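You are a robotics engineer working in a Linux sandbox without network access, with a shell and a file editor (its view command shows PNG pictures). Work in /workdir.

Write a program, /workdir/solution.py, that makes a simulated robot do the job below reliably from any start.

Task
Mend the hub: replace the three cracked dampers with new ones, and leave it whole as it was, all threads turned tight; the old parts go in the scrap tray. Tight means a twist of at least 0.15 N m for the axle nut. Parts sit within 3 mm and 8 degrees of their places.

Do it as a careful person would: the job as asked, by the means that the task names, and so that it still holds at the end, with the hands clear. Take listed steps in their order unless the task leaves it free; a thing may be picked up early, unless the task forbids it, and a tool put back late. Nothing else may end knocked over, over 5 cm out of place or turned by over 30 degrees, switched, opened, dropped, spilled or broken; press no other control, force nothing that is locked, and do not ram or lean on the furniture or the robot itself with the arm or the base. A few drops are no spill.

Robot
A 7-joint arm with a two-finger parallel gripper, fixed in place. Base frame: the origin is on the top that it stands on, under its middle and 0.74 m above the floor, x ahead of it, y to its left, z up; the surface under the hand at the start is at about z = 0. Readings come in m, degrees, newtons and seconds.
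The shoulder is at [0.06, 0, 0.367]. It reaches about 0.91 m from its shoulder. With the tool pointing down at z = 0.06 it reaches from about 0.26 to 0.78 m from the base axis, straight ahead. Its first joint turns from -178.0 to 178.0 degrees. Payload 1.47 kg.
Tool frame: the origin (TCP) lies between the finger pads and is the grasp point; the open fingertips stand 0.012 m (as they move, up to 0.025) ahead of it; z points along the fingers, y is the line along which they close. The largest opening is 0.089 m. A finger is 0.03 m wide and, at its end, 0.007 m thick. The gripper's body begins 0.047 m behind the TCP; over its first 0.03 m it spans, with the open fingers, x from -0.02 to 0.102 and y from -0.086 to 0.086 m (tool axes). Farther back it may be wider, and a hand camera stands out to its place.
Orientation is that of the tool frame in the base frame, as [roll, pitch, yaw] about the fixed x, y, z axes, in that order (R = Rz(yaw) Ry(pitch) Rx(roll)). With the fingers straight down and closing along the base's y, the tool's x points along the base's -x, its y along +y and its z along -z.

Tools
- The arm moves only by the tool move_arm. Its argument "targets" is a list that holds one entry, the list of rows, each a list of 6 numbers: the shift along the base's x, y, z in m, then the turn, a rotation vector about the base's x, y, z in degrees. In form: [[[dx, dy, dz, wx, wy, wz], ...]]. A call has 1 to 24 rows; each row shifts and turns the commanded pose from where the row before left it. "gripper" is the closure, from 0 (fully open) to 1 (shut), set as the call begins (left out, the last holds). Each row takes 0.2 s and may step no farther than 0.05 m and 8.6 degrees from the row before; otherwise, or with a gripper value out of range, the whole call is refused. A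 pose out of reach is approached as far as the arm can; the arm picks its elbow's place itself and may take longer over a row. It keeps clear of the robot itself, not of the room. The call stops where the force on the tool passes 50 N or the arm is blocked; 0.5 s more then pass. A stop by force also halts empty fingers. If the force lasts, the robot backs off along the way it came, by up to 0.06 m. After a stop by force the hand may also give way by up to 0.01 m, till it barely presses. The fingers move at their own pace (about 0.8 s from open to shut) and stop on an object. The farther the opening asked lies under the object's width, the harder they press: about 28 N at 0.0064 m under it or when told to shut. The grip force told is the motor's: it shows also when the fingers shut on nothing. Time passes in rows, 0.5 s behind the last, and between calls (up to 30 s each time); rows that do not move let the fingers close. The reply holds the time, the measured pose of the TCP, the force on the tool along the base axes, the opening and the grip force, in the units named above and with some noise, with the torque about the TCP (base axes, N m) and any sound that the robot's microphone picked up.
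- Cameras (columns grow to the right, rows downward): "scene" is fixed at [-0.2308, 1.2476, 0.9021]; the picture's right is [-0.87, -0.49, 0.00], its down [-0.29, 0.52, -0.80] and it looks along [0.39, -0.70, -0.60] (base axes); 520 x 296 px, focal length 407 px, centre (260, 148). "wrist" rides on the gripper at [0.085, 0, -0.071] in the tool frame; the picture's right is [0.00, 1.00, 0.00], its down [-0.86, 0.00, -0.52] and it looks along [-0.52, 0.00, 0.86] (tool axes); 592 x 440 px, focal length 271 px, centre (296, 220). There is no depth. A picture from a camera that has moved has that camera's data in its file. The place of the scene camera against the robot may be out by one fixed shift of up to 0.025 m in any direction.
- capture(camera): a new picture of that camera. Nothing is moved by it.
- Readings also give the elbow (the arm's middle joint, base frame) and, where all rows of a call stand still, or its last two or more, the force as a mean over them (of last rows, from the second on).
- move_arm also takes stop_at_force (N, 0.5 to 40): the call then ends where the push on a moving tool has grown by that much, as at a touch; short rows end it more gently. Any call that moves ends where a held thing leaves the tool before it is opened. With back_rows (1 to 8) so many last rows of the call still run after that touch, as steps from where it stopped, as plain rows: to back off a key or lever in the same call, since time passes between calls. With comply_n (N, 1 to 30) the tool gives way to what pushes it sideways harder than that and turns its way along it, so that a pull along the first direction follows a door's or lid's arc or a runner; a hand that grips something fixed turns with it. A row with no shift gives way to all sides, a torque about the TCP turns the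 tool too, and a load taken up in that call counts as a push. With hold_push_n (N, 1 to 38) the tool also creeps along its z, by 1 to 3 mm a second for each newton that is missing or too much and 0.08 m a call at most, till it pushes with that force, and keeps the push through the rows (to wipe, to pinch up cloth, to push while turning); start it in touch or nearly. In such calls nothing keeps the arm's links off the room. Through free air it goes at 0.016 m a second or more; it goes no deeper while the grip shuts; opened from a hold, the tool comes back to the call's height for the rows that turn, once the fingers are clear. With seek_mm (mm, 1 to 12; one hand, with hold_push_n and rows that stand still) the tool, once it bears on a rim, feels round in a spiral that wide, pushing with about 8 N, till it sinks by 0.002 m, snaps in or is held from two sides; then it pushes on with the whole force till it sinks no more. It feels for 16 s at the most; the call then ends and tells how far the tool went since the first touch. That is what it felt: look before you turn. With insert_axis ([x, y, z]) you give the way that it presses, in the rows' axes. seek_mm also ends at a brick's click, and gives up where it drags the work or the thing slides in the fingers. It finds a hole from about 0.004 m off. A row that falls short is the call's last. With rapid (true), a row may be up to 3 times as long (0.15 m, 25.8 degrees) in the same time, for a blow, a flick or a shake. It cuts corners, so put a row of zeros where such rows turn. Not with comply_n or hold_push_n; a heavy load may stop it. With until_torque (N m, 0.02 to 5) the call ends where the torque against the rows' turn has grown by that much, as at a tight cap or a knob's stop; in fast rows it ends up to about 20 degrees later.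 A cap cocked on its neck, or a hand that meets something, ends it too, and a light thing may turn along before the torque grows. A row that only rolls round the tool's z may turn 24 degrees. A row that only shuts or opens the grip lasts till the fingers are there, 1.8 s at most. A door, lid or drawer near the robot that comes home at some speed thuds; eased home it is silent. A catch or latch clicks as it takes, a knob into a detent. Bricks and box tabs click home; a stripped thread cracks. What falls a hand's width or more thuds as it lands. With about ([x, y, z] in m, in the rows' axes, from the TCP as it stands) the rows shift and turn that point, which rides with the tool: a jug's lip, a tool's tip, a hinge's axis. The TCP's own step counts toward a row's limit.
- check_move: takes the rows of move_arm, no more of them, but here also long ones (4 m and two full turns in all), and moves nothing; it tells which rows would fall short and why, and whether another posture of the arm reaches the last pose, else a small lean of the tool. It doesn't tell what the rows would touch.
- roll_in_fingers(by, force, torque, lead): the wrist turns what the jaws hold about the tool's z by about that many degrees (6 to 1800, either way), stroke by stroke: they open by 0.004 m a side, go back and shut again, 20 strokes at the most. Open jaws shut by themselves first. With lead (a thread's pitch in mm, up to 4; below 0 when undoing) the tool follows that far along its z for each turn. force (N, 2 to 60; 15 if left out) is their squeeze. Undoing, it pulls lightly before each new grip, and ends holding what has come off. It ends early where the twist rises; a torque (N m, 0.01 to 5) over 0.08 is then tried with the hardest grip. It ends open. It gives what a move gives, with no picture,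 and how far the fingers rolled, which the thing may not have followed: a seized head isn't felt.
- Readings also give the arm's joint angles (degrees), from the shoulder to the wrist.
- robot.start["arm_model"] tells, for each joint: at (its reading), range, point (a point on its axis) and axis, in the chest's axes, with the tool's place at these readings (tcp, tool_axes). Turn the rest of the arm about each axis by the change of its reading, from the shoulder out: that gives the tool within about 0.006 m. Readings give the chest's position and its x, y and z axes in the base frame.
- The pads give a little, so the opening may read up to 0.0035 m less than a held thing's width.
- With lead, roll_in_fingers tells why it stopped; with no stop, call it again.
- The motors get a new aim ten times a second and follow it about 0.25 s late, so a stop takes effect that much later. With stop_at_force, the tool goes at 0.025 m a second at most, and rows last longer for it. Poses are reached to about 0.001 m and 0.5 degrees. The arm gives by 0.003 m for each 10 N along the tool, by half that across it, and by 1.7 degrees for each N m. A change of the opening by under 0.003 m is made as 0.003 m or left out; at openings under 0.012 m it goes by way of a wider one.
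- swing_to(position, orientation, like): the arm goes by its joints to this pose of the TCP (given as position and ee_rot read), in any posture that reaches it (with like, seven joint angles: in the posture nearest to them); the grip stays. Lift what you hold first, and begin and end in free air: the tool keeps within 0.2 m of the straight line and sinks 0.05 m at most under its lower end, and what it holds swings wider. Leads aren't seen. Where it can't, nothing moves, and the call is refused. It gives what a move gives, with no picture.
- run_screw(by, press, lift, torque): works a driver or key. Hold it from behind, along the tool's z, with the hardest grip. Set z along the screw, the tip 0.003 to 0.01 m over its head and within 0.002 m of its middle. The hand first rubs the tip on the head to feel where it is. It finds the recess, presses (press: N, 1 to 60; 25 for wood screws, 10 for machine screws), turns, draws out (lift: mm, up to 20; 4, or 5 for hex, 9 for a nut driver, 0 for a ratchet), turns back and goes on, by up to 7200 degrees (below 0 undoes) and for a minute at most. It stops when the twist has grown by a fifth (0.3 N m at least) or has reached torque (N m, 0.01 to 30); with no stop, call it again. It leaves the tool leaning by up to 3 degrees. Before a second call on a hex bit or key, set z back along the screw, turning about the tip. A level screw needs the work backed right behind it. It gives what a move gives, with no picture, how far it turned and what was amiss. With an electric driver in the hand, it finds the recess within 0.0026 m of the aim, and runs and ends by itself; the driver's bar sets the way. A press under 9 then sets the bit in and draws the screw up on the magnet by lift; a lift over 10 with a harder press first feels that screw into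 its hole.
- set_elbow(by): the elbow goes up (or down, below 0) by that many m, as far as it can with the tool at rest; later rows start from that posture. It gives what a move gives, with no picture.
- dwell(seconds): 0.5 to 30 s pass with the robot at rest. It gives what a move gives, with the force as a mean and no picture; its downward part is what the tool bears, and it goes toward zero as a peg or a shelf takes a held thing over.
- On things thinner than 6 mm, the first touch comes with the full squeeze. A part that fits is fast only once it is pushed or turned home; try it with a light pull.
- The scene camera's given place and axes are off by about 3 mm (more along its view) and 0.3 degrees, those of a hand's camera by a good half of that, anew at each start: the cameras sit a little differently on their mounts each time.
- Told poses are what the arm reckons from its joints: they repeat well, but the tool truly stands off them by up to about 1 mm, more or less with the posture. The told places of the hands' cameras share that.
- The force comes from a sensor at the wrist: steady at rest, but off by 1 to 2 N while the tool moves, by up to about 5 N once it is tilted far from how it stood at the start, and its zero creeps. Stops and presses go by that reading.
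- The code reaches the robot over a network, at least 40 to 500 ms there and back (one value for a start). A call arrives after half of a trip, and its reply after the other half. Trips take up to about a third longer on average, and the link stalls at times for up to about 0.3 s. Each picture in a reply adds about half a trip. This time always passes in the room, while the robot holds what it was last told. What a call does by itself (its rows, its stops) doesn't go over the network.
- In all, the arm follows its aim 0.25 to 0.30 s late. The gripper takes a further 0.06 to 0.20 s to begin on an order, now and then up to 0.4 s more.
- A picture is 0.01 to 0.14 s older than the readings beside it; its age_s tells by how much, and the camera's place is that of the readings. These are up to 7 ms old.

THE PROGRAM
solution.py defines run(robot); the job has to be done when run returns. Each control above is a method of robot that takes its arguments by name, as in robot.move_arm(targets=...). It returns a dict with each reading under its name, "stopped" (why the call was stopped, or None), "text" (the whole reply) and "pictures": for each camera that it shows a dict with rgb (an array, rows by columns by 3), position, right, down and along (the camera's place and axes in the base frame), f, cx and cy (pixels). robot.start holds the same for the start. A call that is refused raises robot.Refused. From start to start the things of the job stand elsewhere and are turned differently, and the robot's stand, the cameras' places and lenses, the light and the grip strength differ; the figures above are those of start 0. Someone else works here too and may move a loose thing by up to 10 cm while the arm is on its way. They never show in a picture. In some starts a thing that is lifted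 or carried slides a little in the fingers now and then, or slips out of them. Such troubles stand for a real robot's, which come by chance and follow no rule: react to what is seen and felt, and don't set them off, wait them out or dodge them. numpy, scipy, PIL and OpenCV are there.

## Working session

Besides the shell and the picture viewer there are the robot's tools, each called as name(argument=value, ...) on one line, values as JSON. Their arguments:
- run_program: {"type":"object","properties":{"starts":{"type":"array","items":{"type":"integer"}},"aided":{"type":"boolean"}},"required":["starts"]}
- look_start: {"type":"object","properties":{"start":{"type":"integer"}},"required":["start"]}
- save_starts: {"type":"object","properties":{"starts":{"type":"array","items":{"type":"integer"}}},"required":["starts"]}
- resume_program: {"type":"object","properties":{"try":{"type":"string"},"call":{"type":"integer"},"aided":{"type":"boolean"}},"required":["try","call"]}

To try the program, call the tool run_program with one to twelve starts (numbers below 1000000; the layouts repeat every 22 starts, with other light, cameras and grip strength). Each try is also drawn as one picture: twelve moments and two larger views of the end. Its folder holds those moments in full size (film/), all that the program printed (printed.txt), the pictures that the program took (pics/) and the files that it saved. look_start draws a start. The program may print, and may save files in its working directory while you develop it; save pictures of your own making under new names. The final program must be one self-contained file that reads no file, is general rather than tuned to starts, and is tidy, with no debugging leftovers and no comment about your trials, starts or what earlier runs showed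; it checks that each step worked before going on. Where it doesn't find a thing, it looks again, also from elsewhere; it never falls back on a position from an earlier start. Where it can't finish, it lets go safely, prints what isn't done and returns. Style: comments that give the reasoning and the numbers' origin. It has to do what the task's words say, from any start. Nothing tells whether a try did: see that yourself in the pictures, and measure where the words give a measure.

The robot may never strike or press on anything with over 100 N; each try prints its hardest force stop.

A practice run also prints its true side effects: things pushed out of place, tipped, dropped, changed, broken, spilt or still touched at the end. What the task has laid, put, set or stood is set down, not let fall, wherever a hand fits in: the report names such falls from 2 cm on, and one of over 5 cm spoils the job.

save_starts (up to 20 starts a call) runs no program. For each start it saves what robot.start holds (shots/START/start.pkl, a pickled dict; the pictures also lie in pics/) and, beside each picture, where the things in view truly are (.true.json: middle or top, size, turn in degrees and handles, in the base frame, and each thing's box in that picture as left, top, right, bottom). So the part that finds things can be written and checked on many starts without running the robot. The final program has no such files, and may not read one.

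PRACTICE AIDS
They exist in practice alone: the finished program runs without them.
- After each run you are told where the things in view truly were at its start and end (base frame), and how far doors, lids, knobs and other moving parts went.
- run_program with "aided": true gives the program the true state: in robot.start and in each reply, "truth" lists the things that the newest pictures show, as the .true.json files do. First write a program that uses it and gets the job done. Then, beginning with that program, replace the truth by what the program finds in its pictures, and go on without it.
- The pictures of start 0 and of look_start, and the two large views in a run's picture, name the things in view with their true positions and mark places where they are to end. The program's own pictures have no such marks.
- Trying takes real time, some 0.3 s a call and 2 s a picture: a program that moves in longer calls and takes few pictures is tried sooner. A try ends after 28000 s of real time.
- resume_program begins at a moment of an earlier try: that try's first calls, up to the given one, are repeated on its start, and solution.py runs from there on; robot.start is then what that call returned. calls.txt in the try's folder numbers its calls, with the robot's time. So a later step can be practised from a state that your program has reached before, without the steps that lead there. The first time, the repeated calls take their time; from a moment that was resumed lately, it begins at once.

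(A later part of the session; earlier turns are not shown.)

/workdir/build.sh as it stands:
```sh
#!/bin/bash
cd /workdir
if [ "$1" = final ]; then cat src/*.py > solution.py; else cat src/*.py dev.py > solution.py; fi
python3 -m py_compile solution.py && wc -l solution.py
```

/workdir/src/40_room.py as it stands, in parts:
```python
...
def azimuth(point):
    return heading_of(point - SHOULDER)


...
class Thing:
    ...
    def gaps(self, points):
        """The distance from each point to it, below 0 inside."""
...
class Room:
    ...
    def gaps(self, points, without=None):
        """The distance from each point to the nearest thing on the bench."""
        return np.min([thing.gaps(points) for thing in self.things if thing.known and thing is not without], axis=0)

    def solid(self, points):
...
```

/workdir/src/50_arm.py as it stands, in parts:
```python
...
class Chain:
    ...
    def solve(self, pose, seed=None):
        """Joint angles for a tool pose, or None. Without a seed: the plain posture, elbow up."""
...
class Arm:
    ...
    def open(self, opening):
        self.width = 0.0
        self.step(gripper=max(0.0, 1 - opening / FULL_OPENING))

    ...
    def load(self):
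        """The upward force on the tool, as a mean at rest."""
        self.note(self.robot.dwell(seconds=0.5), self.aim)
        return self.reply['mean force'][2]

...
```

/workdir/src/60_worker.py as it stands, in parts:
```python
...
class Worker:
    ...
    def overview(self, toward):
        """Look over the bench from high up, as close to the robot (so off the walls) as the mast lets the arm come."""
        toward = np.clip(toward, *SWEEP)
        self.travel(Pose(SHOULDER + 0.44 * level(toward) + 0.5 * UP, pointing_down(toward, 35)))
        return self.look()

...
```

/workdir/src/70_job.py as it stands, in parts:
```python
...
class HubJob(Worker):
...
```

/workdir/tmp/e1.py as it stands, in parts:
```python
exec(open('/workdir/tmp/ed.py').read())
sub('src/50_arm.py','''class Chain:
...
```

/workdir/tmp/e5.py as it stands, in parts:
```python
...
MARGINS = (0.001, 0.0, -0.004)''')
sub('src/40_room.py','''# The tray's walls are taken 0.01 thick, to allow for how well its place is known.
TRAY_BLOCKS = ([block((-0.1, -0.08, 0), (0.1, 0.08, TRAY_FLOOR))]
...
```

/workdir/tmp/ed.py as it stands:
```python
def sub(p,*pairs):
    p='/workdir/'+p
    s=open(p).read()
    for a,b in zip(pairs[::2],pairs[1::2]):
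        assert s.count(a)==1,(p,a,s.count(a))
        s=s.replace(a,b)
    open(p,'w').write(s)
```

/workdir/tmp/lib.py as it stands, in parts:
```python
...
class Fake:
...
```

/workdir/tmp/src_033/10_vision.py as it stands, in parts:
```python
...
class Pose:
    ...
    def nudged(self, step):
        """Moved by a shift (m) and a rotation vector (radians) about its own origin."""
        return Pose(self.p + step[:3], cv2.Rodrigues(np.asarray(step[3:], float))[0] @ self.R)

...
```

```bash
cd /workdir && cat src/10_vision.py src/20_fit.py
```

```text
import contextlib
import copy
import functools
import time

import cv2
import numpy as np
from scipy.spatial.transform import Rotation

UP = np.array([0.0, 0.0, 1.0])


def unit(vectors):
    return np.asarray(vectors) / np.linalg.norm(vectors, axis=-1, keepdims=True)


def turn(axis, degrees):
    """The matrix of a turn about an axis."""
    return cv2.Rodrigues(unit(axis) * np.radians(degrees))[0]


def rotation_vector(matrix):
    """Axis times angle (degrees) of a turn."""
    return Rotation.from_matrix(matrix).as_rotvec(degrees=True)


def level(degrees):
    """The level unit vector with this heading."""
    return np.array([np.cos(np.radians(degrees)), np.sin(np.radians(degrees)), 0.0])


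def heading_of(vector):
    return np.degrees(np.arctan2(vector[1], vector[0]))


def angle_between(a, b):
    return np.degrees(np.arccos(np.clip(unit(a) @ unit(b), -1, 1)))


def swing_between(a, b):
    """The least turn that takes direction a to b."""
    axis = np.cross(a, b)
    return turn(axis if np.linalg.norm(axis) > 1e-9 else [1, 0, 0], angle_between(a, b))


def wrap(degrees, period=360.0):
    return (degrees + period / 2) % period - period / 2


def ticks(half, step):
    """Steps both ways from 0, up to `half`."""
    count = int(half / step + 1e-6)
    return step * np.arange(-count, count + 1)


def square(centre, half, step):
    """A level grid of points round a centre."""
    return centre + np.array([(x, y, 0) for x in ticks(half, step) for y in ticks(half, step)])


class Pose:
    """A frame: its origin p and its axes, the columns of R."""

    def __init__(self, p=(0, 0, 0), R=np.eye(3)):
        self.p, self.R = np.array(p, float), np.array(R, float)

    @staticmethod
    def upright(p, yaw):
        return Pose(p, turn(UP, yaw))

    def __matmul__(self, other):
        if isinstance(other, Pose):
            return Pose(self.p + self.R @ other.p, self.R @ other.R)
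        return np.asarray(other) @ self.R.T + self.p

    def inverse(self):
        return Pose(-self.R.T @ self.p, self.R.T)

    def shifted(self, shift):
        return Pose(self.p + shift, self.R)

    def nudged(self, step):
        """Moved by a shift (m) and a rotation vector (radians) about its own origin."""
        return Pose(self.p + step[:3], cv2.Rodrigues(np.asarray(step[3:], float))[0] @ self.R)

    @property
    def yaw(self):
        return heading_of(self.R[:, 0])

    @property
    def tilt(self):
        return angle_between(self.R[:, 2], UP)


def ring(radius, corners=32, at=(0, 0), phase=0.0):
    """A regular polygon, anticlockwise."""
    angles = np.radians(phase) + np.arange(corners) * 2 * np.pi / corners
    return np.asarray(at) + radius * np.c_[np.cos(angles), np.sin(angles)]


class Shape:
    """A solid made of upright prisms, with points along its edges to be looked for in pictures.

    A prism is (outline, bottom, top, edges); one that tapers has two outlines. An anticlockwise
    outline adds matter, a clockwise one cuts a hole. `edges` names those that show: t(op),
    b(ottom), s(ides), and the l(ower) or u(pper) rim of a taper where it joins an upright wall.
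    `colour` is given where the whole solid has one that can be told from the rest.
    Of a `matt` solid only the edges on its outline show.
    """

    CELL = 0.00025

    def __init__(self, prisms, colour=None, spacing=0.0015, matt=False):
        self.colour, self.solids = colour, []
        self.radius = max(np.abs(outline).max() for outline, *_ in prisms) + 0.001
        # For the test of sight the solid is a grid of columns, each with a bottom and a top.
        n = int(2 * self.radius / self.CELL) + 1
        self.bottoms, self.tops = np.full((n, n), 1.0), np.full((n, n), -1.0)
        rows = []
        for outline, z0, z1, edges in prisms:
            outlines = outline if np.ndim(outline) == 3 else (outline, outline)
            low, high = (np.c_[o, np.full(len(o), z)] for o, z in zip(outlines, (z0, z1)))
            rows += self._edge_rows(low, high, edges, spacing)
            cells = [np.round((o + self.radius) / self.CELL * 16).astype(np.int32) for o in outlines]
            mask = np.minimum(*[cv2.fillPoly(np.zeros((n, n), np.uint8), [c], 1, shift=4) for c in cells])
            if cv2.contourArea(cells[0], True) > 0:
                self.solids.append((low, high))
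                mask = cv2.erode(mask, np.ones((3, 3))) > 0
                self.bottoms[mask] = np.minimum(self.bottoms[mask], z0)
                self.tops[mask] = np.maximum(self.tops[mask], z1)
            else:
                mask = cv2.dilate(mask, np.ones((3, 3))) > 0
                self.tops[mask] = np.minimum(self.tops[mask], z0)
        self.corners = np.vstack([rim for solid in self.solids for rim in solid])
        self.points, self.tangents, self.faces_a, self.faces_b = (np.array(column) for column in zip(*rows))
        self.faint = matt | ((self.faces_a * self.faces_b).sum(1) > 0.95)

    @staticmethod
    def _edge_rows(low, high, edges, spacing):
        """For points along the edges: place, direction, and the normals of the two faces that meet there."""
        sides = np.roll(low, -1, 0) - low
        walls, faces = unit(np.cross(sides, UP)), unit(np.cross(sides, high - low))
        for i in range(len(low)):
            for name, a, b, other in (('t', high[i - 1], high[i], UP), ('b', low[i - 1], low[i], -UP),
                                      ('u', high[i - 1], high[i], walls[i - 1]), ('l', low[i - 1], low[i], walls[i - 1]),
                                      ('s', low[i], high[i], faces[i])):
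                if name in edges:
                    n = max(1, int(np.linalg.norm(b - a) / spacing))
                    yield from ((a + (b - a) * (k + 0.5) / n, unit(b - a), faces[i - 1], other) for k in range(n))

    def hides(self, points, eye):
        """Whether the solid lies between each point and the eye (all in its own frame)."""
        march = points[:, None] + unit(eye - points)[:, None] * np.arange(0.001, 2.5 * self.radius, 0.001)[:, None]
        cells = np.clip(np.round((march[..., :2] + self.radius) / self.CELL).astype(int), 0, len(self.tops) - 1)
        column = cells[..., 1], cells[..., 0]
        return ((march[..., 2] > self.bottoms[column] + 1e-4) & (march[..., 2] < self.tops[column] - 1e-4)).any(1)

    def edges_seen(self, eye):
        """Indices of the edge points that show from the eye, and which of them are on the outline."""
        rays = eye - self.points
        a, b = (rays * self.faces_a).sum(1) > 0, (rays * self.faces_b).sum(1) > 0
        index = np.flatnonzero(np.where(self.faint, a != b, a | b))
        index = index[~self.hides(self.points[index], eye)]
        return index, (a != b)[index]


# The wrist camera in the tool's frame, as told (x right, y down, z along).
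CAMERA = Pose([0.085, 0, -0.071], turn([0, 1, 0], -31.15) @ turn(UP, 90))


class View:
    """A picture of the wrist camera. `mount` is how the camera truly sits against its told pose."""

    def __init__(self, picture, mount=Pose()):
        self.rgb = np.ascontiguousarray(picture['rgb'])
        self.told = Pose(picture['position'], np.array([picture[k] for k in ('right', 'down', 'along')]).T)
        self.camera, self.tool = self.told @ mount, self.told @ CAMERA.inverse()
        self.f = picture['f']
        # Pixel indices count from the middle of the first pixel, the camera's data from its edge.
        self.centre = np.array([picture['cx'], picture['cy']]) - 0.5
        self.usable = np.ones(self.rgb.shape[:2], np.uint8)
        self.usable[:3] = self.usable[-3:] = self.usable[:, :3] = self.usable[:, -3:] = 0
        self.smoothed = cv2.GaussianBlur(self.rgb.astype(np.float32), (0, 0), 0.6)

    def project(self, points):
        local = (np.asarray(points) - self.camera.p) @ self.camera.R
        return self.centre + self.f * local[..., :2] / np.maximum(local[..., 2:], 1e-3)

    def at_height(self, pixels, z):
        """Where the rays through these pixels meet the height z."""
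        flat = (np.asarray(pixels, float) - self.centre) / self.f
        rays = np.concatenate([flat, np.ones_like(flat[..., :1])], -1) @ self.camera.R.T
        return self.camera.p + rays * (z - self.camera.p[2]) / np.minimum(rays[..., 2:], -1e-3)

    @staticmethod
    def sample(image, pixels):
        """The image at these pixels, 0 outside it."""
        flat = np.clip(pixels, -9, 9999).reshape(-1, 2).astype(np.float32)
        width = 1024
        padded = np.zeros((-(-max(len(flat), 1) // width) * width, 2), np.float32)
        padded[:len(flat)] = flat
        values = cv2.remap(image, padded.reshape(-1, width, 2), None, cv2.INTER_LINEAR)
        return values.reshape(-1, *image.shape[2:])[:len(flat)].reshape(pixels.shape[:-1] + image.shape[2:])

    def edge_points(self, shape, pose):
        """The shape's visible edge points (own frame), their normals in the picture, and which are on its outline."""
        index, outline = shape.edges_seen(pose.inverse() @ self.camera.p)
        points = shape.points[index]
        pixels = self.project(pose @ points)
        along = self.project(pose @ (points + 1e-4 * shape.tangents[index])) - pixels
        length = np.linalg.norm(along, axis=1)
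        # An edge seen end on has no direction worth following.
        keep = (self.sample(self.usable, pixels) > 0) & (length > 0.25 * np.percentile(np.r_[length, 0], 90))
        return points[keep], along[keep, ::-1] * [1, -1] / length[keep, None], outline[keep]

    def find_edges(self, shape, pose, reach):
        """Look across each visible edge of the shape, up to `reach` pixels, for a step in colour.

        Gives what edge_points gives, with the steps' offsets and their sharpness (0 to 1) put in.
        """
        points, normals, outline = self.edge_points(shape, pose)
        pixels, along = self.project(pose @ points), normals[:, ::-1] * [-1, 1]
        steps = np.arange(-reach - 1, reach + 1.01, 0.5)
        lines = pixels[:, None] + normals[:, None] * steps[:, None]
        colours = sum(self.sample(self.smoothed, lines + k * along[:, None]) for k in (-1, 0, 1)) / 3
        # Contrast is taken against the brightness at hand, so that steps between dark faces count too.
        slope = np.linalg.norm(colours[:, 2:] - colours[:, :-2], axis=2)
        gain = 1 / (20 + np.linalg.norm(colours[:, 1:-1], axis=2))
        peaks = (slope[:, 1:-1] >= slope[:, :-2]) & (slope[:, 1:-1] > slope[:, 2:])
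        contrast = (slope * gain)[:, 1:-1]
        sharp = peaks * contrast ** 2 / (contrast ** 2 + 0.08 ** 2)
        best = np.argmax(sharp * np.exp(-0.5 * (steps[2:-2] / reach) ** 2), axis=1)
        row = np.arange(len(best))
        a, b, c = (slope[row, best + k] for k in range(3))
        offsets = steps[2:-2][best] + 0.25 * np.clip((a - c) / np.minimum(a - 2 * b + c, -1e-6), -1, 1)
        return points, normals, offsets, sharp[row, best], outline


def fit(shape, pose, views, slack, reaches=(6, 4, 3, 2, 2, 1.5), axes=np.eye(3), mount_slack=None):
    """Move the shape till its edges lie on those in the views.

    `slack` is how far the pose may be out, as standard deviations along and about the `axes` (m,
    degrees; 0 holds it fast). With `mount_slack` the camera's seat on its mount is fitted too.
    Gives the pose, the share of edge points that were found within a pixel, and the seat.
    """
    scale = np.r_[slack, np.zeros(6) if mount_slack is None else mount_slack] * np.tile([1] * 3 + [np.pi / 180] * 3, 2)
    free = np.flatnonzero(scale)
    x = np.zeros(12)

    def placed(x):
        if mount_slack is not None:
            for view in views:
                view.camera = view.told @ Pose().nudged((x * scale)[6:])
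        return pose.nudged(((x * scale)[:6].reshape(2, 3) @ axes.T).ravel())

    def across(x, found):
        now = placed(x)
        return np.concatenate([(v.project(now @ f[0]) * f[1]).sum(1) for v, f in zip(views, found)])

    for reach in reaches:
        now = placed(x)
        found = [view.find_edges(shape, now, reach) for view in views]
        base = across(x, found)
        if len(base) < 12:
            break
        offsets, sharp = (np.concatenate([f[k] for f in found]) for k in (2, 3))
        slopes = np.stack([(across(x + 1e-3 * np.eye(12)[k], found) - base) / 1e-3 for k in free], 1)
        # Neighbouring edge points err alike: a view counts as 30 readings, each good to 0.3 pixels.
        worth = 30 * len(views) / len(base) / 0.3 ** 2
        step = np.zeros(len(free))
        for width in (reach, reach / 2, reach / 3, reach / 3):
            weights = worth * sharp / (1 + ((offsets - slopes @ step) / width) ** 2) ** 2
            step = np.linalg.solve(slopes.T @ (slopes * weights[:, None]) + np.eye(len(free)),
                                   slopes.T @ (weights * offsets) - x[free])
        x[free] += step
    now = placed(x)
    return now, match(shape, now, views), Pose().nudged((x * scale)[6:])


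def match(shape, pose, views):
    """How well the views bear the pose out, 0 to 1. Outlines count thrice: inner edges may be faint."""
    scores = []
    for view in views:
        _, _, offsets, sharp, outline = view.find_edges(shape, pose, 2)
        if len(offsets) >= 12:
            scores.append(np.average(sharp * np.exp(-0.5 * (offsets / 0.8) ** 2), weights=1 + 2 * outline))
    return float(np.mean(scores)) if scores else 0.0
```

```bash
cd /workdir && cat src/30_things.py; cat tmp/lib.py; cat devcfg.py
```

```text
# ---------------------------------------------------------------------------------------------
# The things. Sizes are in m, measured in close pictures. A part's origin is under its middle.

POCKET_RADIUS, POCKET_FLOOR, HUB_TOP, DAMPER_TOP = 0.0367, 0.046, 0.060, 0.070
SPROCKET_SEAT, SPACER_SEAT, NUT_SEAT, AXLE_TOP = 0.056, 0.098, 0.114, 0.131
BOLT_RADIUS, BOLT_TOP = 0.052, 0.0297
BOARD_TOP, TRAY_FLOOR, TRAY_RIM = 0.009, 0.004, 0.035

# A damper is two lobes, bevelled round both faces, and a web that joins them at the back. Its x
# runs out of the mouth of the slot between them, which in the hub is away from the axle.
LOBE = np.array([(-0.0140, -0.0051), (-0.0140, -0.0125), (0.0075, -0.0271), (0.0130, -0.0161), (0.0140, -0.0051)])
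LOBE_FACE = np.array([(-0.0128, -0.0062), (-0.0128, -0.0118), (0.0070, -0.0252), (0.0117, -0.0157), (0.0127, -0.0062)])
WEB = np.array([(-0.0136, -0.005), (-0.0097, -0.005), (-0.0097, 0.005), (-0.0136, 0.005)])
NUT_PRISMS = [(ring(0.0125, 24), 0, 0.002, 'b'), (ring(0.011, 6), 0.002, 0.013, 'ts')]
SPACER_PRISMS = [(ring(0.0108, 28), 0, 0.016, 'tbs'), (ring(0.0071, 24)[::-1], 0, 0.016, 'tb')]
# The sprocket's origin is under its lugs. Plate, holes in it, bolt heads, boss, the bearing's seal.
SPROCKET_PRISMS = ([(ring(0.070), 0.019, 0.0238, ''), (ring(0.046, 48)[::-1], 0.019, 0.024, 'tb')]
                   + [(ring(0.006, 12, 0.062 * level(a)[:2])[::-1], 0.019, 0.024, 'tb') for a in range(30, 360, 60)]
                   + [(ring(0.006, 6, BOLT_RADIUS * level(a)[:2], a), 0.024, BOLT_TOP, 't') for a in range(0, 360, 60)]
                   + [(ring(0.020), 0, 0.041, ''), (ring(0.017), 0.041, 0.042, 't')])
AXLE_PRISM = (ring(0.006, 16), HUB_TOP, AXLE_TOP, '')


def raised(prisms, height):
    return [(outline, z0 + height, z1 + height, edges) for outline, z0, z1, edges in prisms]


# The hub's origin is on the bench under the axle, its x toward a pocket.
CLOSED_HUB = Shape(raised(SPROCKET_PRISMS, SPROCKET_SEAT) + [(ring(0.012), SPACER_SEAT, 0.127, ''), AXLE_PRISM],
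                   spacing=0.002)


def block(low, high, rounding=0.0, R=np.eye(3)):
    """An obstacle: a box between two corners (in the axes R), with its upright edges rounded."""
    return Pose(R @ np.add(low, high) / 2, R), np.subtract(high, low) / 2, rounding


def post(radius, bottom, top, at=(0, 0, 0)):
    return block(np.add(at, (-radius, -radius, bottom)), np.add(at, (radius, radius, top)), radius)


class Kind:
    """What a part looks like, how it can lie and how the jaws can take it.

    shape, fitted_shape, held_shape: what shows of it when it lies loose, in its place, and in the jaws.
    colour, areas: the patches (m^2) that give it away from afar. `sure`: the least rating that it gets close by.
    period: the turn about z after which it is the same; `two_sided` if also when turned over.
    downs: the directions (own frame) that can point down at rest, each with how often the part
        must be set down and taken anew from there till it is upright.
    holds: for each pair of faces or edges that can be pinched, their middle, the closing
        direction, the width, and two vectors from the middle to the sides of the patch touched.
    headings, tips: the grasps that can seat it take the first hold from straight above, with the
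        tool's x at one of these headings and the fingertips this high over the part's bottom.
    """

    def __init__(self, name, shape, fitted_shape, blocks, colour, areas, sure, period, two_sided, downs, holds,
                 headings, tips, held_shape=None):
        self.name, self.shape, self.fitted_shape, self.blocks = name, shape, fitted_shape, blocks
        self.colour, self.areas, self.sure, self.period, self.two_sided = colour, areas, sure, period, two_sided
        self.holds, self.headings, self.tips, self.width = holds, headings, tips, holds[0][2]
        self.held_shape = held_shape or shape
        self.low, self.high = shape.corners.min(0), shape.corners.max(0)
        self.middle = (self.low + self.high) / 2
        # All parts are their own mirror images in y.
        self.rests = [(turn(UP, yaw) @ (unit(down) * [1, y, z]), regrips)
                      for z in ((1, -1) if two_sided else (1,)) for down, regrips in downs
                      for y in (1, -1) for yaw in range(0, 360, period)]

    def bottom(self, pose):
        return (pose @ self.shape.corners)[:, 2].min()

    def turned_over(self, pose):
        return pose @ Pose(2 * self.middle * UP, np.diag([1, -1, -1]))

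    def laid(self, R, place, floor):
        """The pose with these axes that has the middle over `place` and the lowest point on the floor."""
        middle = R @ self.middle
        return Pose([place[0] - middle[0], place[1] - middle[1], floor - self.bottom(Pose(R=R))], R)

    def attitudes(self, place):
        """All ways to stand or lean with the middle at a place, in steps of 15 degrees."""
        return [Pose(place, turn(level(side), tilt) @ turn(UP, yaw)) @ Pose(-self.middle)
                for tilt in range(0, 91 if self.two_sided else 181, 15)
                for side in np.linspace(0, 360, max(1, round(24 * np.sin(np.radians(tilt)))), endpoint=False)
                for yaw in range(0, self.period, 15)]

    def nearest_rest(self, R):
        """Let go with these axes: the turn by which it falls over, and the regrips that it then needs."""
        down, regrips = self.rests[np.argmin(np.round([down @ R[2] for down, _ in self.rests], 6))]
        return swing_between(R @ down, -UP), regrips


def damper_shape(colour, sunk=0.0, squeeze=1.0):
    """What shows of a damper that is `sunk` so deep in a pocket, or squeezed to this share of its width."""
    prisms = [(WEB, sunk, 0.0237, 't' if sunk else 'tb')]
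    for side in (1, -1):
        lobe, face = (outline[::side] * [1, side * squeeze] for outline in (LOBE, LOBE_FACE))
        prisms += [(lobe, sunk or 0.0017, 0.0219, 's'), ((lobe, face), 0.0219, 0.0237, 'lt')]
        prisms += [] if sunk else [((face, lobe), 0, 0.0017, 'bu')]
    return Shape(prisms, colour, matt=True)


def damper_kind(name, colour, sure):
    # It lies flat, on its mouth, on its back or on a flank; the jaws take its tips, mouth and back, or its faces.
    # In a pocket its upper 0.01 stands out, and the fingertips stay 0.0017 over the hub.
    return Kind(name, damper_shape(colour), damper_shape(colour, sunk=HUB_TOP - POCKET_FLOOR),
                [block((-0.014, -0.027, 0), (0.014, 0.027, 0.024), 0.008)],
                colour, areas=(4e-4, 6e-3), sure=sure, period=360, two_sided=True,
                downs=[(-UP, 0), ((1, 0, 0), 1), ((-1, 0, 0), 1), ((-0.557, 0.830, 0), 2)],
                holds=[((0.0075, 0, 0.012), (0, 1, 0), 0.053, (0.012 * UP, 0 * UP)),
                       ((0, 0, 0.012), (1, 0, 0), 0.0275, (0.012 * UP, (0, 0.008, 0))),
                       ((0, 0, 0.012), (0, 0, 1), 0.024, ((0.011, 0, 0), (0, 0.015, 0)))],
                headings=[0, 180], tips=0.0157, held_shape=damper_shape(colour, squeeze=0.97))


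NEW_DAMPER, OLD_DAMPER = damper_kind('new damper', 'black', 0.45), damper_kind('cracked damper', 'brown', 0.33)
NUT = Kind('axle nut', Shape(NUT_PRISMS + [(ring(0.0064, 24)[::-1], 0, 0.013, 'tb')], 'gold'), Shape(NUT_PRISMS, 'gold'),
           [post(0.0125, 0, 0.013)], 'gold', areas=(8e-5, 1.2e-3), sure=0.25, period=60, two_sided=False,
           downs=[(-UP, 0), ((0, 0.99, 0.26), 1), (UP, 2)],
           holds=[((0, 0, 0.0075), level(a), 0.019, (0.0055 * UP, 0.005 * level(a + 90))) for a in (90, 30, 150)]
           + [((0, 0, 0.006), level(a), 0.024, (0.006 * UP, 0 * UP)) for a in (0, 60, 120)],
           headings=range(0, 360, 60), tips=0.0045)
SPACER = Kind('spacer', Shape(SPACER_PRISMS, 'grey'), Shape(SPACER_PRISMS[:1] + [(ring(0.006, 16), 0.016, 0.033, '')]),
              [post(0.011, 0, 0.016)], 'grey', areas=(8e-5, 1.2e-3), sure=0.3, period=15, two_sided=True,
              downs=[(-UP, 0), ((1, 0, 0), 1)],
              holds=[((0, 0, 0.008), level(a), 0.022, (0.008 * UP, 0 * UP)) for a in range(90, 270, 15)]
              + [((0, 0, 0.008), UP, 0.016, (0.009 * level(0), 0.009 * level(90)))],
              headings=range(0, 360, 15), tips=0.003, held_shape=Shape(SPACER_PRISMS))
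SPROCKET = Kind('sprocket', *[Shape(SPROCKET_PRISMS, spacing=0.002)] * 2,
                [post(0.075, 0, 0.024), post(0.021, 0, 0.042)]
                + [post(0.006, 0.024, BOLT_TOP, BOLT_RADIUS * level(a)) for a in range(0, 360, 60)],
                'warm', areas=(2e-5, 3e-4), sure=0.45, period=120, two_sided=False, downs=[(-UP, 0)],
                holds=[((0, 0, 0.034), (0, 1, 0), 0.0415, (0.006 * UP, 0 * UP))], headings=range(0, 360, 15), tips=0.028)


# ---------------------------------------------------------------------------------------------
# The hand, as boxes in the tool's frame.

def fingertip(opening):
    """How far the fingertips stand ahead of the TCP: they swing forward on links as they close."""
    return float(np.interp(opening, [0, 0.018, 0.036, 0.053, 0.071, 0.089], [0.0243, 0.025, 0.0242, 0.0223, 0.0183, 0.0122]))


def box_corners(low, high):
    return np.array([(x, y, z) for x in (low[0], high[0]) for y in (low[1], high[1]) for z in (low[2], high[2])])


def finger_boxes(opening):
    """Pad, knuckle and links of both fingers, each as two opposite corners."""
    gap, tip = opening / 2, fingertip(opening)
    parts = [(0.015, gap, gap + 0.010, tip - 0.030, tip), (0.016, gap + 0.002, gap + 0.022, tip - 0.060, tip - 0.030),
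             (0.020, gap - 0.002, max(gap + 0.042, 0.06), -0.085, tip - 0.052)]
    return [((-x, side * y0, z0), (x, side * y1, z1)) for x, y0, y1, z0, z1 in parts for side in (-1, 1)]


def blank_out(view, points, margin):
    """Mark as unusable what a convex thing with these corners covers, and `margin` pixels round it."""
    hull = cv2.convexHull(np.clip(view.project(points), -3000, 3000).round().astype(np.int32))
    cv2.fillConvexPoly(view.usable, hull, 0)
    cv2.polylines(view.usable, [hull], True, 0, 2 * margin + 1)


def blank_out_hand(view, opening, margin):
    for low, high in finger_boxes(opening):
        blank_out(view, view.tool @ box_corners(low, high), margin)
    view.usable[-45:] = 0  # the gripper's body


# ---------------------------------------------------------------------------------------------
# Finding things.

def colour_mask(view, name):
    """The usable pixels of a colour. The bands are wide, as the light and the colour cast vary."""
    hue, sat, val = cv2.split(cv2.cvtColor(view.smoothed / 255, cv2.COLOR_RGB2HSV))
    blue = (hue > 175) & (hue < 220) & (sat > 0.13) & (val > 0.15)
    # The bench fills much of every picture and gives the level of the light.
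    val = val / (np.percentile(val[blue], 60) if blue.sum() > 2000 else 0.58) * 0.58
    masks = {
        'blue': lambda: blue & (val > 0.2),
        'red': lambda: ((hue < 14) | (hue > 345)) & (sat > 0.35) & (val > 0.25),
        'wood': lambda: (hue > 20) & (hue < 46) & (sat > 0.2) & (sat < 0.62) & (val > 0.42),
        'white': lambda: (sat < 0.14) & (val > 0.58),
        'gold': lambda: (hue > 33) & (hue < 70) & (val > 0.12) & (sat > np.interp(hue, [38, 46], [0.58, 0.2])),
        'warm': lambda: view.smoothed[..., :2].min(2) - view.smoothed[..., 2] > 18,
        'black': lambda: (val < 0.25) & ((sat < 0.3) | (val < 0.15)),
        'brown': lambda: (hue > 12) & (hue < 38) & (sat > 0.3) & (val > 0.12) & (val < 0.62),
        'grey': lambda: (sat < 0.16) & (val > 0.25),
    }
    return masks[name]() & (view.usable > 0)


def blobs(view, colour, height, areas):
    """Patches of a colour whose area (m^2, seen face on at this height) is within bounds.

    Gives each one's place at that height and the share of bench, board or tray round it, which
    tells a loose part from a drawing on the leaflet.
    """
    ground = colour_mask(view, 'blue') | colour_mask(view, 'wood') | colour_mask(view, 'red')
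    count, labels, stats, centres = cv2.connectedComponentsWithStats(colour_mask(view, colour).astype(np.uint8))
    found = []
    for i in np.flatnonzero(stats[1:, 4] >= 4) + 1:
        place = view.at_height(centres[i], height)
        ray = place - view.camera.p
        depth = ray @ view.camera.R[:, 2]
        area = stats[i, 4] * (depth / view.f) ** 2 * depth / np.linalg.norm(ray)
        if areas[0] < area < areas[1] and depth < 1.2:
            x, y, w, h = stats[i, :4]
            window = np.s_[max(y - 8, 0):y + h + 8, max(x - 8, 0):x + w + 8]
            patch = (labels[window] == i).astype(np.uint8)
            band = cv2.dilate(patch, np.ones((13, 13))) > cv2.dilate(patch, np.ones((5, 5)))
            found.append((place, ground[window][band].mean()))
    return found


def find_bolt_circle(view, height):
    """Poses of the sprocket (yaw to within 60 degrees) that put its bolts on gold spots, best first."""
    spots = np.array([place for place, _ in blobs(view, SPROCKET.colour, height + BOLT_TOP - 0.001, SPROCKET.areas)])
    found = []
    for a in spots:
        for b in spots:
            if abs(np.linalg.norm(b - a) - BOLT_RADIUS) < 0.007:
                centre = a + turn(UP, 60) @ (b - a)
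                bolts = centre + np.array([turn(UP, k) @ (a - centre) for k in range(0, 360, 60)])
                gaps = np.linalg.norm(bolts[:, None] - spots, axis=2)
                hit = gaps.min(1) < 0.007
                if hit.sum() >= 4:
                    seen = spots[gaps.argmin(1)[hit]]
                    centre = centre + (seen - bolts[hit]).mean(0)
                    yaw = np.degrees(np.angle(np.sum(((seen - centre) @ [1, 1j, 0]) ** 6))) / 6
                    found.append((hit.sum(), Pose.upright([centre[0], centre[1], height], yaw)))
    return [pose for _, pose in sorted(found, key=lambda f: -f[0])]


def rectangle(half_x, half_y, z, n=5):
    """Points round a level rectangle."""
    corners = np.array([(-half_x, -half_y, z), (half_x, -half_y, z), (half_x, half_y, z), (-half_x, half_y, z)])
    return np.vstack([np.linspace(a, b, n, endpoint=False) for a, b in zip(corners, np.roll(corners, -1, 0))])


def locate(views, colour, inside, outside, period, near, within):
    """Find a big thing of one colour by trying all places and yaws, coarsely at first.

    `inside` are points on it (own frame), `outside` points on the bench just beside it.
    Gives the pose and a score, which is near 2 where all the points are seen and agree.
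    """
    maps = []
    for view in views:
        own, bench = (colour_mask(view, name).astype(np.float32) for name in (colour, 'blue'))
        maps.append(cv2.GaussianBlur(np.dstack([own - bench, bench - own, view.usable.astype(np.float32)]), (0, 0), 1.5))

    def scores(places, yaw):
        total = 0
        for k, points in enumerate((inside, outside)):
            points = places[:, None] + points @ turn(UP, yaw).T
            seen = sum(view.sample(image, view.project(points)) for view, image in zip(views, maps))
            total = total + (seen[..., k] / np.maximum(seen[..., 2], 1)).mean(1)
        return total

    def best(places, yaws):
        table = np.array([scores(places, yaw) for yaw in yaws])
        i, j = np.unravel_index(table.argmax(), table.shape)
        return table[i, j], places[j], yaws[i]

    starts = sorted((best(square(near, within, 0.025), [yaw]) for yaw in np.arange(0, period, 10)), key=lambda s: -s[0])
    results = []
    for score, place, yaw in starts[:4]:
        for step in (0.012, 0.006, 0.003, 0.0015):
            score, place, yaw = best(square(place, 3 * step, step), yaw + np.arange(-2, 3) * step * 300)
        results.append((score, place, yaw))
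    score, place, yaw = max(results, key=lambda s: s[0])
    return Pose.upright(place, yaw), score


def find_tray(views, near, within):
    return locate(views, 'red', np.vstack([rectangle(0.094, 0.074, TRAY_RIM), rectangle(0.05, 0.04, TRAY_FLOOR, 2)]),
                  rectangle(0.108, 0.088, TRAY_RIM), 180, near, within)


def find_board(views, near, within):
    return locate(views, 'wood', np.vstack([rectangle(0.104, 0.104, BOARD_TOP), rectangle(0.05, 0.05, BOARD_TOP, 2)]),
                  rectangle(0.117, 0.117, BOARD_TOP), 90, near, within)


# The leaflet is a sheet 0.42 wide and 0.305 long that leans back by 30 degrees. Its origin is
# the middle of its lower edge, with y pointing back.
LEAFLET_SLOPE = np.array([0, 0.5, 0.866])


def find_leaflet(views, near, within):
    def on_sheet(across, up):
        return [np.array([x, 0, 0]) + s * LEAFLET_SLOPE for x in across for s in up]

    inside = on_sheet(np.linspace(-0.2, 0.2, 9), [0.008, 0.295]) + on_sheet([-0.203, 0.203], np.linspace(0.03, 0.25, 6))
    outside = [(x, -0.008, 0) for x in np.linspace(-0.2, 0.2, 9)] + on_sheet([-0.222, 0.222], [0.0, 0.02, 0.04])
    return locate(views, 'white', np.array(inside), np.array(outside), 360, near, within)


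def silhouette(view, shape, pose):
    mask = np.zeros(view.usable.shape, np.uint8)
    for solid in shape.solids:
        low, high = (np.round(view.project(pose @ rim) * 16).astype(np.int32) for rim in solid)
        for face in [high, *np.stack([low, np.roll(low, -1, 0), np.roll(high, -1, 0), high], 1)]:
            cv2.fillPoly(mask, [face], 1, shift=4)
    return mask


def overlap(shape, pose, views):
    """How well the part's colour fills its silhouette and stays within it, 0 to 1."""
    shares = []
    for view in views:
        body = silhouette(view, shape, pose) & view.usable
        colour = colour_mask(view, shape.colour)
        if body.any():
            core, wide = (op(body, np.ones((3, 3))) > 0 for op in (cv2.erode, cv2.dilate))
            spill = colour & ~wide & (cv2.dilate(body, np.ones((15, 15))) > 0)
            if shape.colour == 'grey':
                # Bare steel mirrors what is round it, and may lie on steel: it is enough if a quarter is grey.
                shares.append(min(1, 4 * (colour & core).sum() / (core.sum() + 1)) ** 2)
            else:
                shares.append((colour & core).sum() / (core.sum() + spill.sum() + 1))
    return float(np.mean(shares)) if shares else 0.0


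def rate(shape, pose, views):
    """How sure it is that the shape lies so, 0 to 1."""
    return match(shape, pose, views) * (np.sqrt(overlap(shape, pose, views)) if shape.colour else 1)


def edge_maps(view, blur):
    """For twelve directions in the picture, how much of an edge across each lies within `blur` pixels."""
    dx, dy = (cv2.Sobel(view.smoothed, cv2.CV_32F, *order) / 8 for order in ((1, 0), (0, 1)))
    gain = view.usable / (20 + np.linalg.norm(view.smoothed, axis=2))
    for angle in np.arange(12) * np.pi / 12:
        along, across = (np.linalg.norm(dx * np.cos(a) + dy * np.sin(a), axis=2) * gain for a in (angle, angle + np.pi / 2))
        contrast = np.maximum(along - 1.5 * across, 0)
        sharp = contrast ** 2 / (contrast ** 2 + 0.05 ** 2)
        yield cv2.GaussianBlur(cv2.dilate(sharp, np.ones((2 * blur,) * 2)), (0, 0), blur)


def best_fit(shape, poses, views, within, slack, axes=np.eye(3), rise=0.0, blur=1):
    """The best fit, and its rating, from any of these poses shifted by up to `within` aside and `rise` up or down.

    Each pose is first shifted to where its edges lie best on like edges in the views; the best 20 are then fitted.
    """
    middle = np.mean([pose @ shape.corners.mean(0) for pose in poses], axis=0)
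    shifts = np.vstack([square(z * UP, within, 0.001 * blur) for z in ticks(rise, 0.001 * blur)])
    scorers = []
    for view in views:
        offsets = np.round(view.project(middle + shifts) - view.project(middle)).astype(int)
        reach = min(np.abs(offsets).max(), 150)
        scorers.append((view, [np.pad(edges, reach) for edges in edge_maps(view, blur)], 2 * reach + 1,
                        np.clip(offsets, -reach, reach).T + reach))
    ranked = []
    for pose in poses:
        scores = 0
        for view, maps, size, (columns, rows) in scorers:
            points, normals, outline = (column[::blur] for column in view.edge_points(shape, pose))
            bins = np.round(np.arctan2(normals[:, 1], normals[:, 0]) * 12 / np.pi).astype(int) % 12
            weights, total = (1 + 2 * outline).tolist(), np.zeros((size, size), np.float32)
            for (u, v), k, weight in zip(view.project(pose @ points).round().astype(int).tolist(), bins, weights):
                total += weight * maps[k][v:v + size, u:u + size]
            scores = scores + total[rows, columns] / (sum(weights) + 20 / blur)
        ranked.append((scores.max(), pose.shifted(shifts[scores.argmax()])))
    fitted = [fit(shape, pose, views, slack, axes=axes)[0] for _, pose in sorted(ranked, key=lambda r: -r[0])[:20]]
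    return max(((pose, rate(shape, pose, views)) for pose in fitted), key=lambda r: r[1])
import os; os.environ['OMP_NUM_THREADS']='1'
import glob,pickle,gzip,sys
for _f in sorted(glob.glob('/workdir/src/*.py')): exec(compile(open(_f).read(),_f,'exec'))
np.set_printoptions(suppress=True,linewidth=200)
def draw(view,items,scale=3,crop=None):
    im=cv2.resize(view.rgb[:,:,::-1],None,fx=scale,fy=scale,interpolation=cv2.INTER_CUBIC)
    al=[]
    for shape,pose in items:
        idx,o=shape.edges_seen(pose.inverse()@view.camera.p)
        px=(view.project(pose@shape.points[idx])+0.5)*scale-0.5; al.append(px)
        for p,k in zip(px,o): cv2.circle(im,tuple(np.round(np.clip(p,-9999,9999)*16).astype(int).tolist()),14,(0,255,0) if k else (255,0,255),-1,cv2.LINE_AA,4)
    if crop:
        c=np.vstack(al).mean(0).astype(int); h=crop//2
        im=cv2.copyMakeBorder(im,h,h,h,h,0); c=np.clip(c,0,np.array(im.shape[1::-1])-crop); im=im[c[1]:c[1]+crop,c[0]:c[0]+crop]
    return im
def tile(ims,cols,out='/workdir/tmp/a.png'):
    ims=list(ims)
    while len(ims)%cols: ims.append(ims[0]*0)
    cv2.imwrite(out,np.vstack([np.hstack(ims[i:i+cols]) for i in range(0,len(ims),cols)]))
def RUN(r): return glob.glob('/workdir/runs/%s*'%r)[0] if not r.startswith('/') else r
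def LV(run,n,blank=True):
    run=RUN(run); d=pickle.load(open('%s/v%04d.pkl'%(run,n),'rb'))
    vs=sorted(glob.glob(run+'/v*.pkl')); fs=sorted(glob.glob(run+'/pics/*_wrist.png'),key=lambda f:int(os.path.basename(f).split('_')[0]))
    f=fs[len(fs)-len(vs)+vs.index('%s/v%04d.pkl'%(run,n))]
    d['pic']['rgb']=cv2.imread(f)[:,:,::-1]
    v=View(d['pic'],Pose(*d['mount']) if d['mount'] else Pose()); v.d=d
    if blank: blank_out_hand(v,d['opening'],3 if d['mount'] else 8)
    return v
class Fake:
    class Refused(Exception): pass
    def __init__(s,start): s.start=start
def JOB(run,i):
    st=pickle.load(gzip.open('%s/state%02d.pk'%(RUN(run),i))); job=HubJob(Fake(st['start']))
    if 'v2' not in st: st['things'].insert(1, st['things'].pop(4))
    for t,(p,R,known,fitted) in zip(job.room.things,st['things']):
        t.pose,t.known=Pose(p,R),known
        if fitted is not None: t.fitted=fitted
    job.mount=st['mount'] and Pose(*st['mount']); job.lowest=st['lowest']; room=job.room
    room.bare=np.unpackbits(st['bare'])[:room.bare.size].reshape(room.bare.shape)>0
    room.to_cloth,room.to_edge=st['to_cloth'].astype(float),st['to_edge'].astype(float)
    for k,h in zip(list(job.homes),st['homes']): job.homes[k]=Pose(*h)
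    job.arm.note(st['reply'],Pose(*st['aim'])); return job
DROPS = {'axle nut':0.2,'spacer':0.25,'sprocket':0.15,'new damper':0.1,'cracked damper':0.1}
```

```bash
cd /workdir && python3 - <<'E'
exec(open('/workdir/tmp/ed.py').read())
sub('src/40_room.py', """        return np.min([thing.gaps(points) for thing in self.things if thing.known and thing is not without], axis=0)
""", """        gaps = [thing.gaps(points) for thing in self.things if thing.known and thing is not without]
        return np.min(gaps + [np.ones(len(points))], axis=0)
""")
E
./build.sh; cat tmp/dry.py; ls runs | tail -30; ls shots | head -50 | tr '\n' ' '
```

```text
1985 solution.py
exec(open('/workdir/tmp/lib.py').read())
import time
RUNS={0:'016_start0',2:'025_start24',4:'033_start48',5:'034_start49',6:'033_start50',7:'033_start51',8:'033_start52',9:'033_start53',10:'033_start54',11:'034_start55',12:'034_start56',13:'034_start57',14:'034_start58',15:'034_start59',16:'027_start38',18:'025_start40',19:'025_start41'}
exec(open('/workdir/tmp/dry_more.py').read()) if os.path.exists('/workdir/tmp/dry_more.py') else None
def dry(layout,seed,pdrop):
    rng=np.random.default_rng(seed); job=JOB(RUNS[layout],5); arm=job.arm; notes=[]; S=dict(w=0,true={},maxh=0,j3=0,grasps=0,head=[])
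    def goto(pose,angles=None):
        a=arm.chain.solve(pose,arm.joints if angles is None else angles)
        if a is None:
            lim=arm.chain.limits.copy(); arm.chain.limits=lim+[[-9],[9]]; a=arm.chain.solve(pose,arm.joints); arm.chain.limits=lim
        if a is None: notes.append('IK %s'%pose.p.round(2)); a=arm.joints
        arm.pose=arm.aim=pose; arm.joints=a; S['j3']=max(S['j3'],abs(a[2]))
    def step(shift=(0,0,0),rotation=(0,0,0),pace=0.04,turn_pace=8,**o):
        if 'gripper' in o:
            arm.opening=(1-o['gripper'])*FULL_OPENING if o['gripper']<1 else S['w']; arm.reply['finger_force']=28*(o['gripper']==1)
            if o['gripper']<1: S['w']=0
        new=arm.aim.nudged(np.r_[shift,np.radians(rotation)]); stopped=False
        if job.held and 'stop_at_force' in o:
            p=new@job.grip; mid=p@job.held.kind.middle
            fl=job.home(job.held).p[2]+(0.008 if job.held is job.nut else 0) if span(p.p,job.home(job.held).p)<0.004 else job.room.floor(mid)
            b=job.held.kind.bottom(p)
            if b<fl: new=new.shifted((fl-b)*UP); stopped=True
        goto(new); return stopped
    def swing(goal,angles,*a):
        if job.held:
            k=job.held.kind; S['maxh']=max(S['maxh'],k.bottom(goal@job.grip),job.held_bottom())
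            if rng.random()<pdrop:
                mid=arm.chain.forward(arm.joints+rng.random()*(angles-arm.joints)); part=job.held; at=mid[0]@job.grip@k.middle
                for it in range(200):
                    place=at+rng.normal(0,0.02+it*0.001,3); down=k.rests[rng.integers(len(k.rests))][0] if rng.random()<0.6 else -UP
                    pose=k.laid(turn(UP,rng.uniform(0,360))@swing_between(down,-UP),place,job.room.floor(place)+0.0005)
                    if job.room.gaps(pose@k.shape.corners).min()>0 and job.room.lookup(job.room.to_edge,place)>0.02: break
                S['true'][part]=job.settled(k,pose); S['w']=arm.opening=arm.width=0; goto(mid[0])
                notes.append('DROP %s t%.0f z%.0f'%(k.name,pose.tilt,pose.p[2]*1000)); raise Mishap('slip')
        goto(goal,angles); return True
    arm.step,arm.swing=step,swing
    job.look=lambda: None; job.confirm=lambda p: None; job.locate_tray=lambda: None; job.unscrew=lambda: None
    cg=job.choose_grasp
    def choose_grasp(part,side,goal):
        r=cg(part,side,goal); S['next']=r[1]; S['grasps']+=1
        if part.kind is NEW_DAMPER: S['head'].append(int(abs(r[0].yaw)>90))
        return r
    job.choose_grasp=choose_grasp
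    op=arm.open
    def open_(o): op(o); S['w']=S.pop('next',0)
    arm.open=open_
    def is_fitted(part,views):
        part.known=part.fitted=part not in S['true'] and span(part.pose.p,job.home(part).p)<0.004
        if part.fitted and part is not job.nut: part.pose=job.home(part)
        return part.fitted
    job.is_fitted=is_fitted
    def find(part,views=()):
        part.pose,part.known,part.fitted=S['true'].pop(part,part.pose),True,False
    job.find=find
    def pockets():
        for p in job.cracked: p.pose,p.known,p.fitted=job.home(p),True,True
    if rng.random()<0.5: job.hub.pose,job.homes[job.sprocket]=job.hub.pose@Pose.upright((0,0,0),60),Pose.upright(SPROCKET_SEAT*UP,-60)
    job.find_pockets=pockets; job.check_scrap=lambda: None
    def screw():
        job.locate_part(job.nut); job.take_for_seating(job.nut); job.seat(job.round_goal(job.nut,STROKE/2),AXLE_TOP,AXLE_TOP-0.006); job.let_go()
    job.screw_on=screw
    t0=time.time(); res='ok'
    for i,(name,st) in enumerate(job.steps()):
        if i<5: continue
        trouble=None
        for n in range(15):
            try:
                if trouble: job.recover()
                st(); break
            except Mishap as e:
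                trouble=e
                if str(e)!='slip': notes.append('%d:%s'%(i,str(e)[:40]))
                if time.time()-t0>150 or (len(notes)>3 and len(set(notes[-4:]))==1 and n>3 and 'get at' not in str(e)): n=99; break
        else: n=99
        if n==99: res='FAIL %d'%i; pickle.dump([(t.pose.p,t.pose.R,t.known) for t in job.room.things],open('/workdir/tmp/dryfail_%d_%d.pkl'%(layout,seed),'wb')); break
    print(layout,seed,res,'%.0fs'%(time.time()-t0),'grasps',S['grasps'],'maxh %.2f j3 %.0f'%(S['maxh'],S['j3']),''.join(map(str,S['head'])),'; '.join(n for i,n in enumerate(notes) if not i or n!=notes[i-1])[:260],flush=True)
    return job
if __name__=='__main__' and len(sys.argv)>1:
    for seed in eval(sys.argv[2]):
        for l in (eval(sys.argv[3]) if len(sys.argv)>3 else RUNS): dry(l,seed*100+l,float(sys.argv[1]))
026_start36
026_start38
027_start32
027_start33
027_start36
027_start38
028_start33
029_start33
030_start33
031_start33
032_start46
032_start47
033_start48
033_start49
033_start50
033_start51
033_start52
033_start53
033_start54
033_start55
034_start49
034_start55
034_start56
034_start57
034_start58
034_start59
035_start49
035_start55
035_start57
035_start58
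0 1 10 11 12 13 14 15 16 17 18 19 2 20 21 22 23 3 4 44 45 5 6 7 8 9 
```

```bash
cd /workdir && cat > tmp/dry0.py <<'E'
exec(open('/workdir/tmp/lib.py').read())
for d in sorted(glob.glob('/workdir/shots/*/start.pkl'))[:26:3]:
    st=pickle.load(open(d,'rb')); job=HubJob(Fake(st)); arm=job.arm
    def step(shift=(0,0,0),rotation=(0,0,0),pace=0.04,turn_pace=8,**o):
        new=arm.aim.nudged(np.r_[shift,np.radians(rotation)]); a=arm.chain.solve(new,arm.joints); arm.pose=arm.aim=new; arm.joints=arm.joints if a is None else a; return False
    def swing(goal,angles,*a): arm.pose=arm.aim=goal; arm.joints=angles; return True
    arm.step,arm.swing=step,swing; job.look=lambda:None
    t=time.time()
    for s in (0,30,-30,-60): job.overview(azimuth(arm.pose.p)+s)
    print(d[-14:],'%.1f'%(time.time()-t),arm.pose.p.round(2))
E
python3 tmp/dry0.py; python3 tmp/dry.py 0 "[1]" "[5,13]"
```

```text
ts/0/start.pkl 0.1 [ 0.32 -0.35  0.5 ]
s/11/start.pkl 0.0 [0.49 0.11 0.5 ]
s/14/start.pkl 0.0 [ 0.45 -0.21  0.5 ]
s/17/start.pkl 0.0 [0.49 0.11 0.5 ]
ts/2/start.pkl 0.0 [ 0.17 -0.43  0.5 ]
s/22/start.pkl 0.0 [0.49 0.11 0.5 ]
ts/4/start.pkl 0.0 [ 0.44 -0.22  0.5 ]
ts/5/start.pkl 0.0 [ 0.5  -0.05  0.5 ]
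ts/8/start.pkl 0.0 [0.49 0.11 0.5 ]
5 105 ok 16s grasps 14 maxh 0.16 j3 1 00111 
13 113 ok 6s grasps 12 maxh 0.16 j3 0 101 
```

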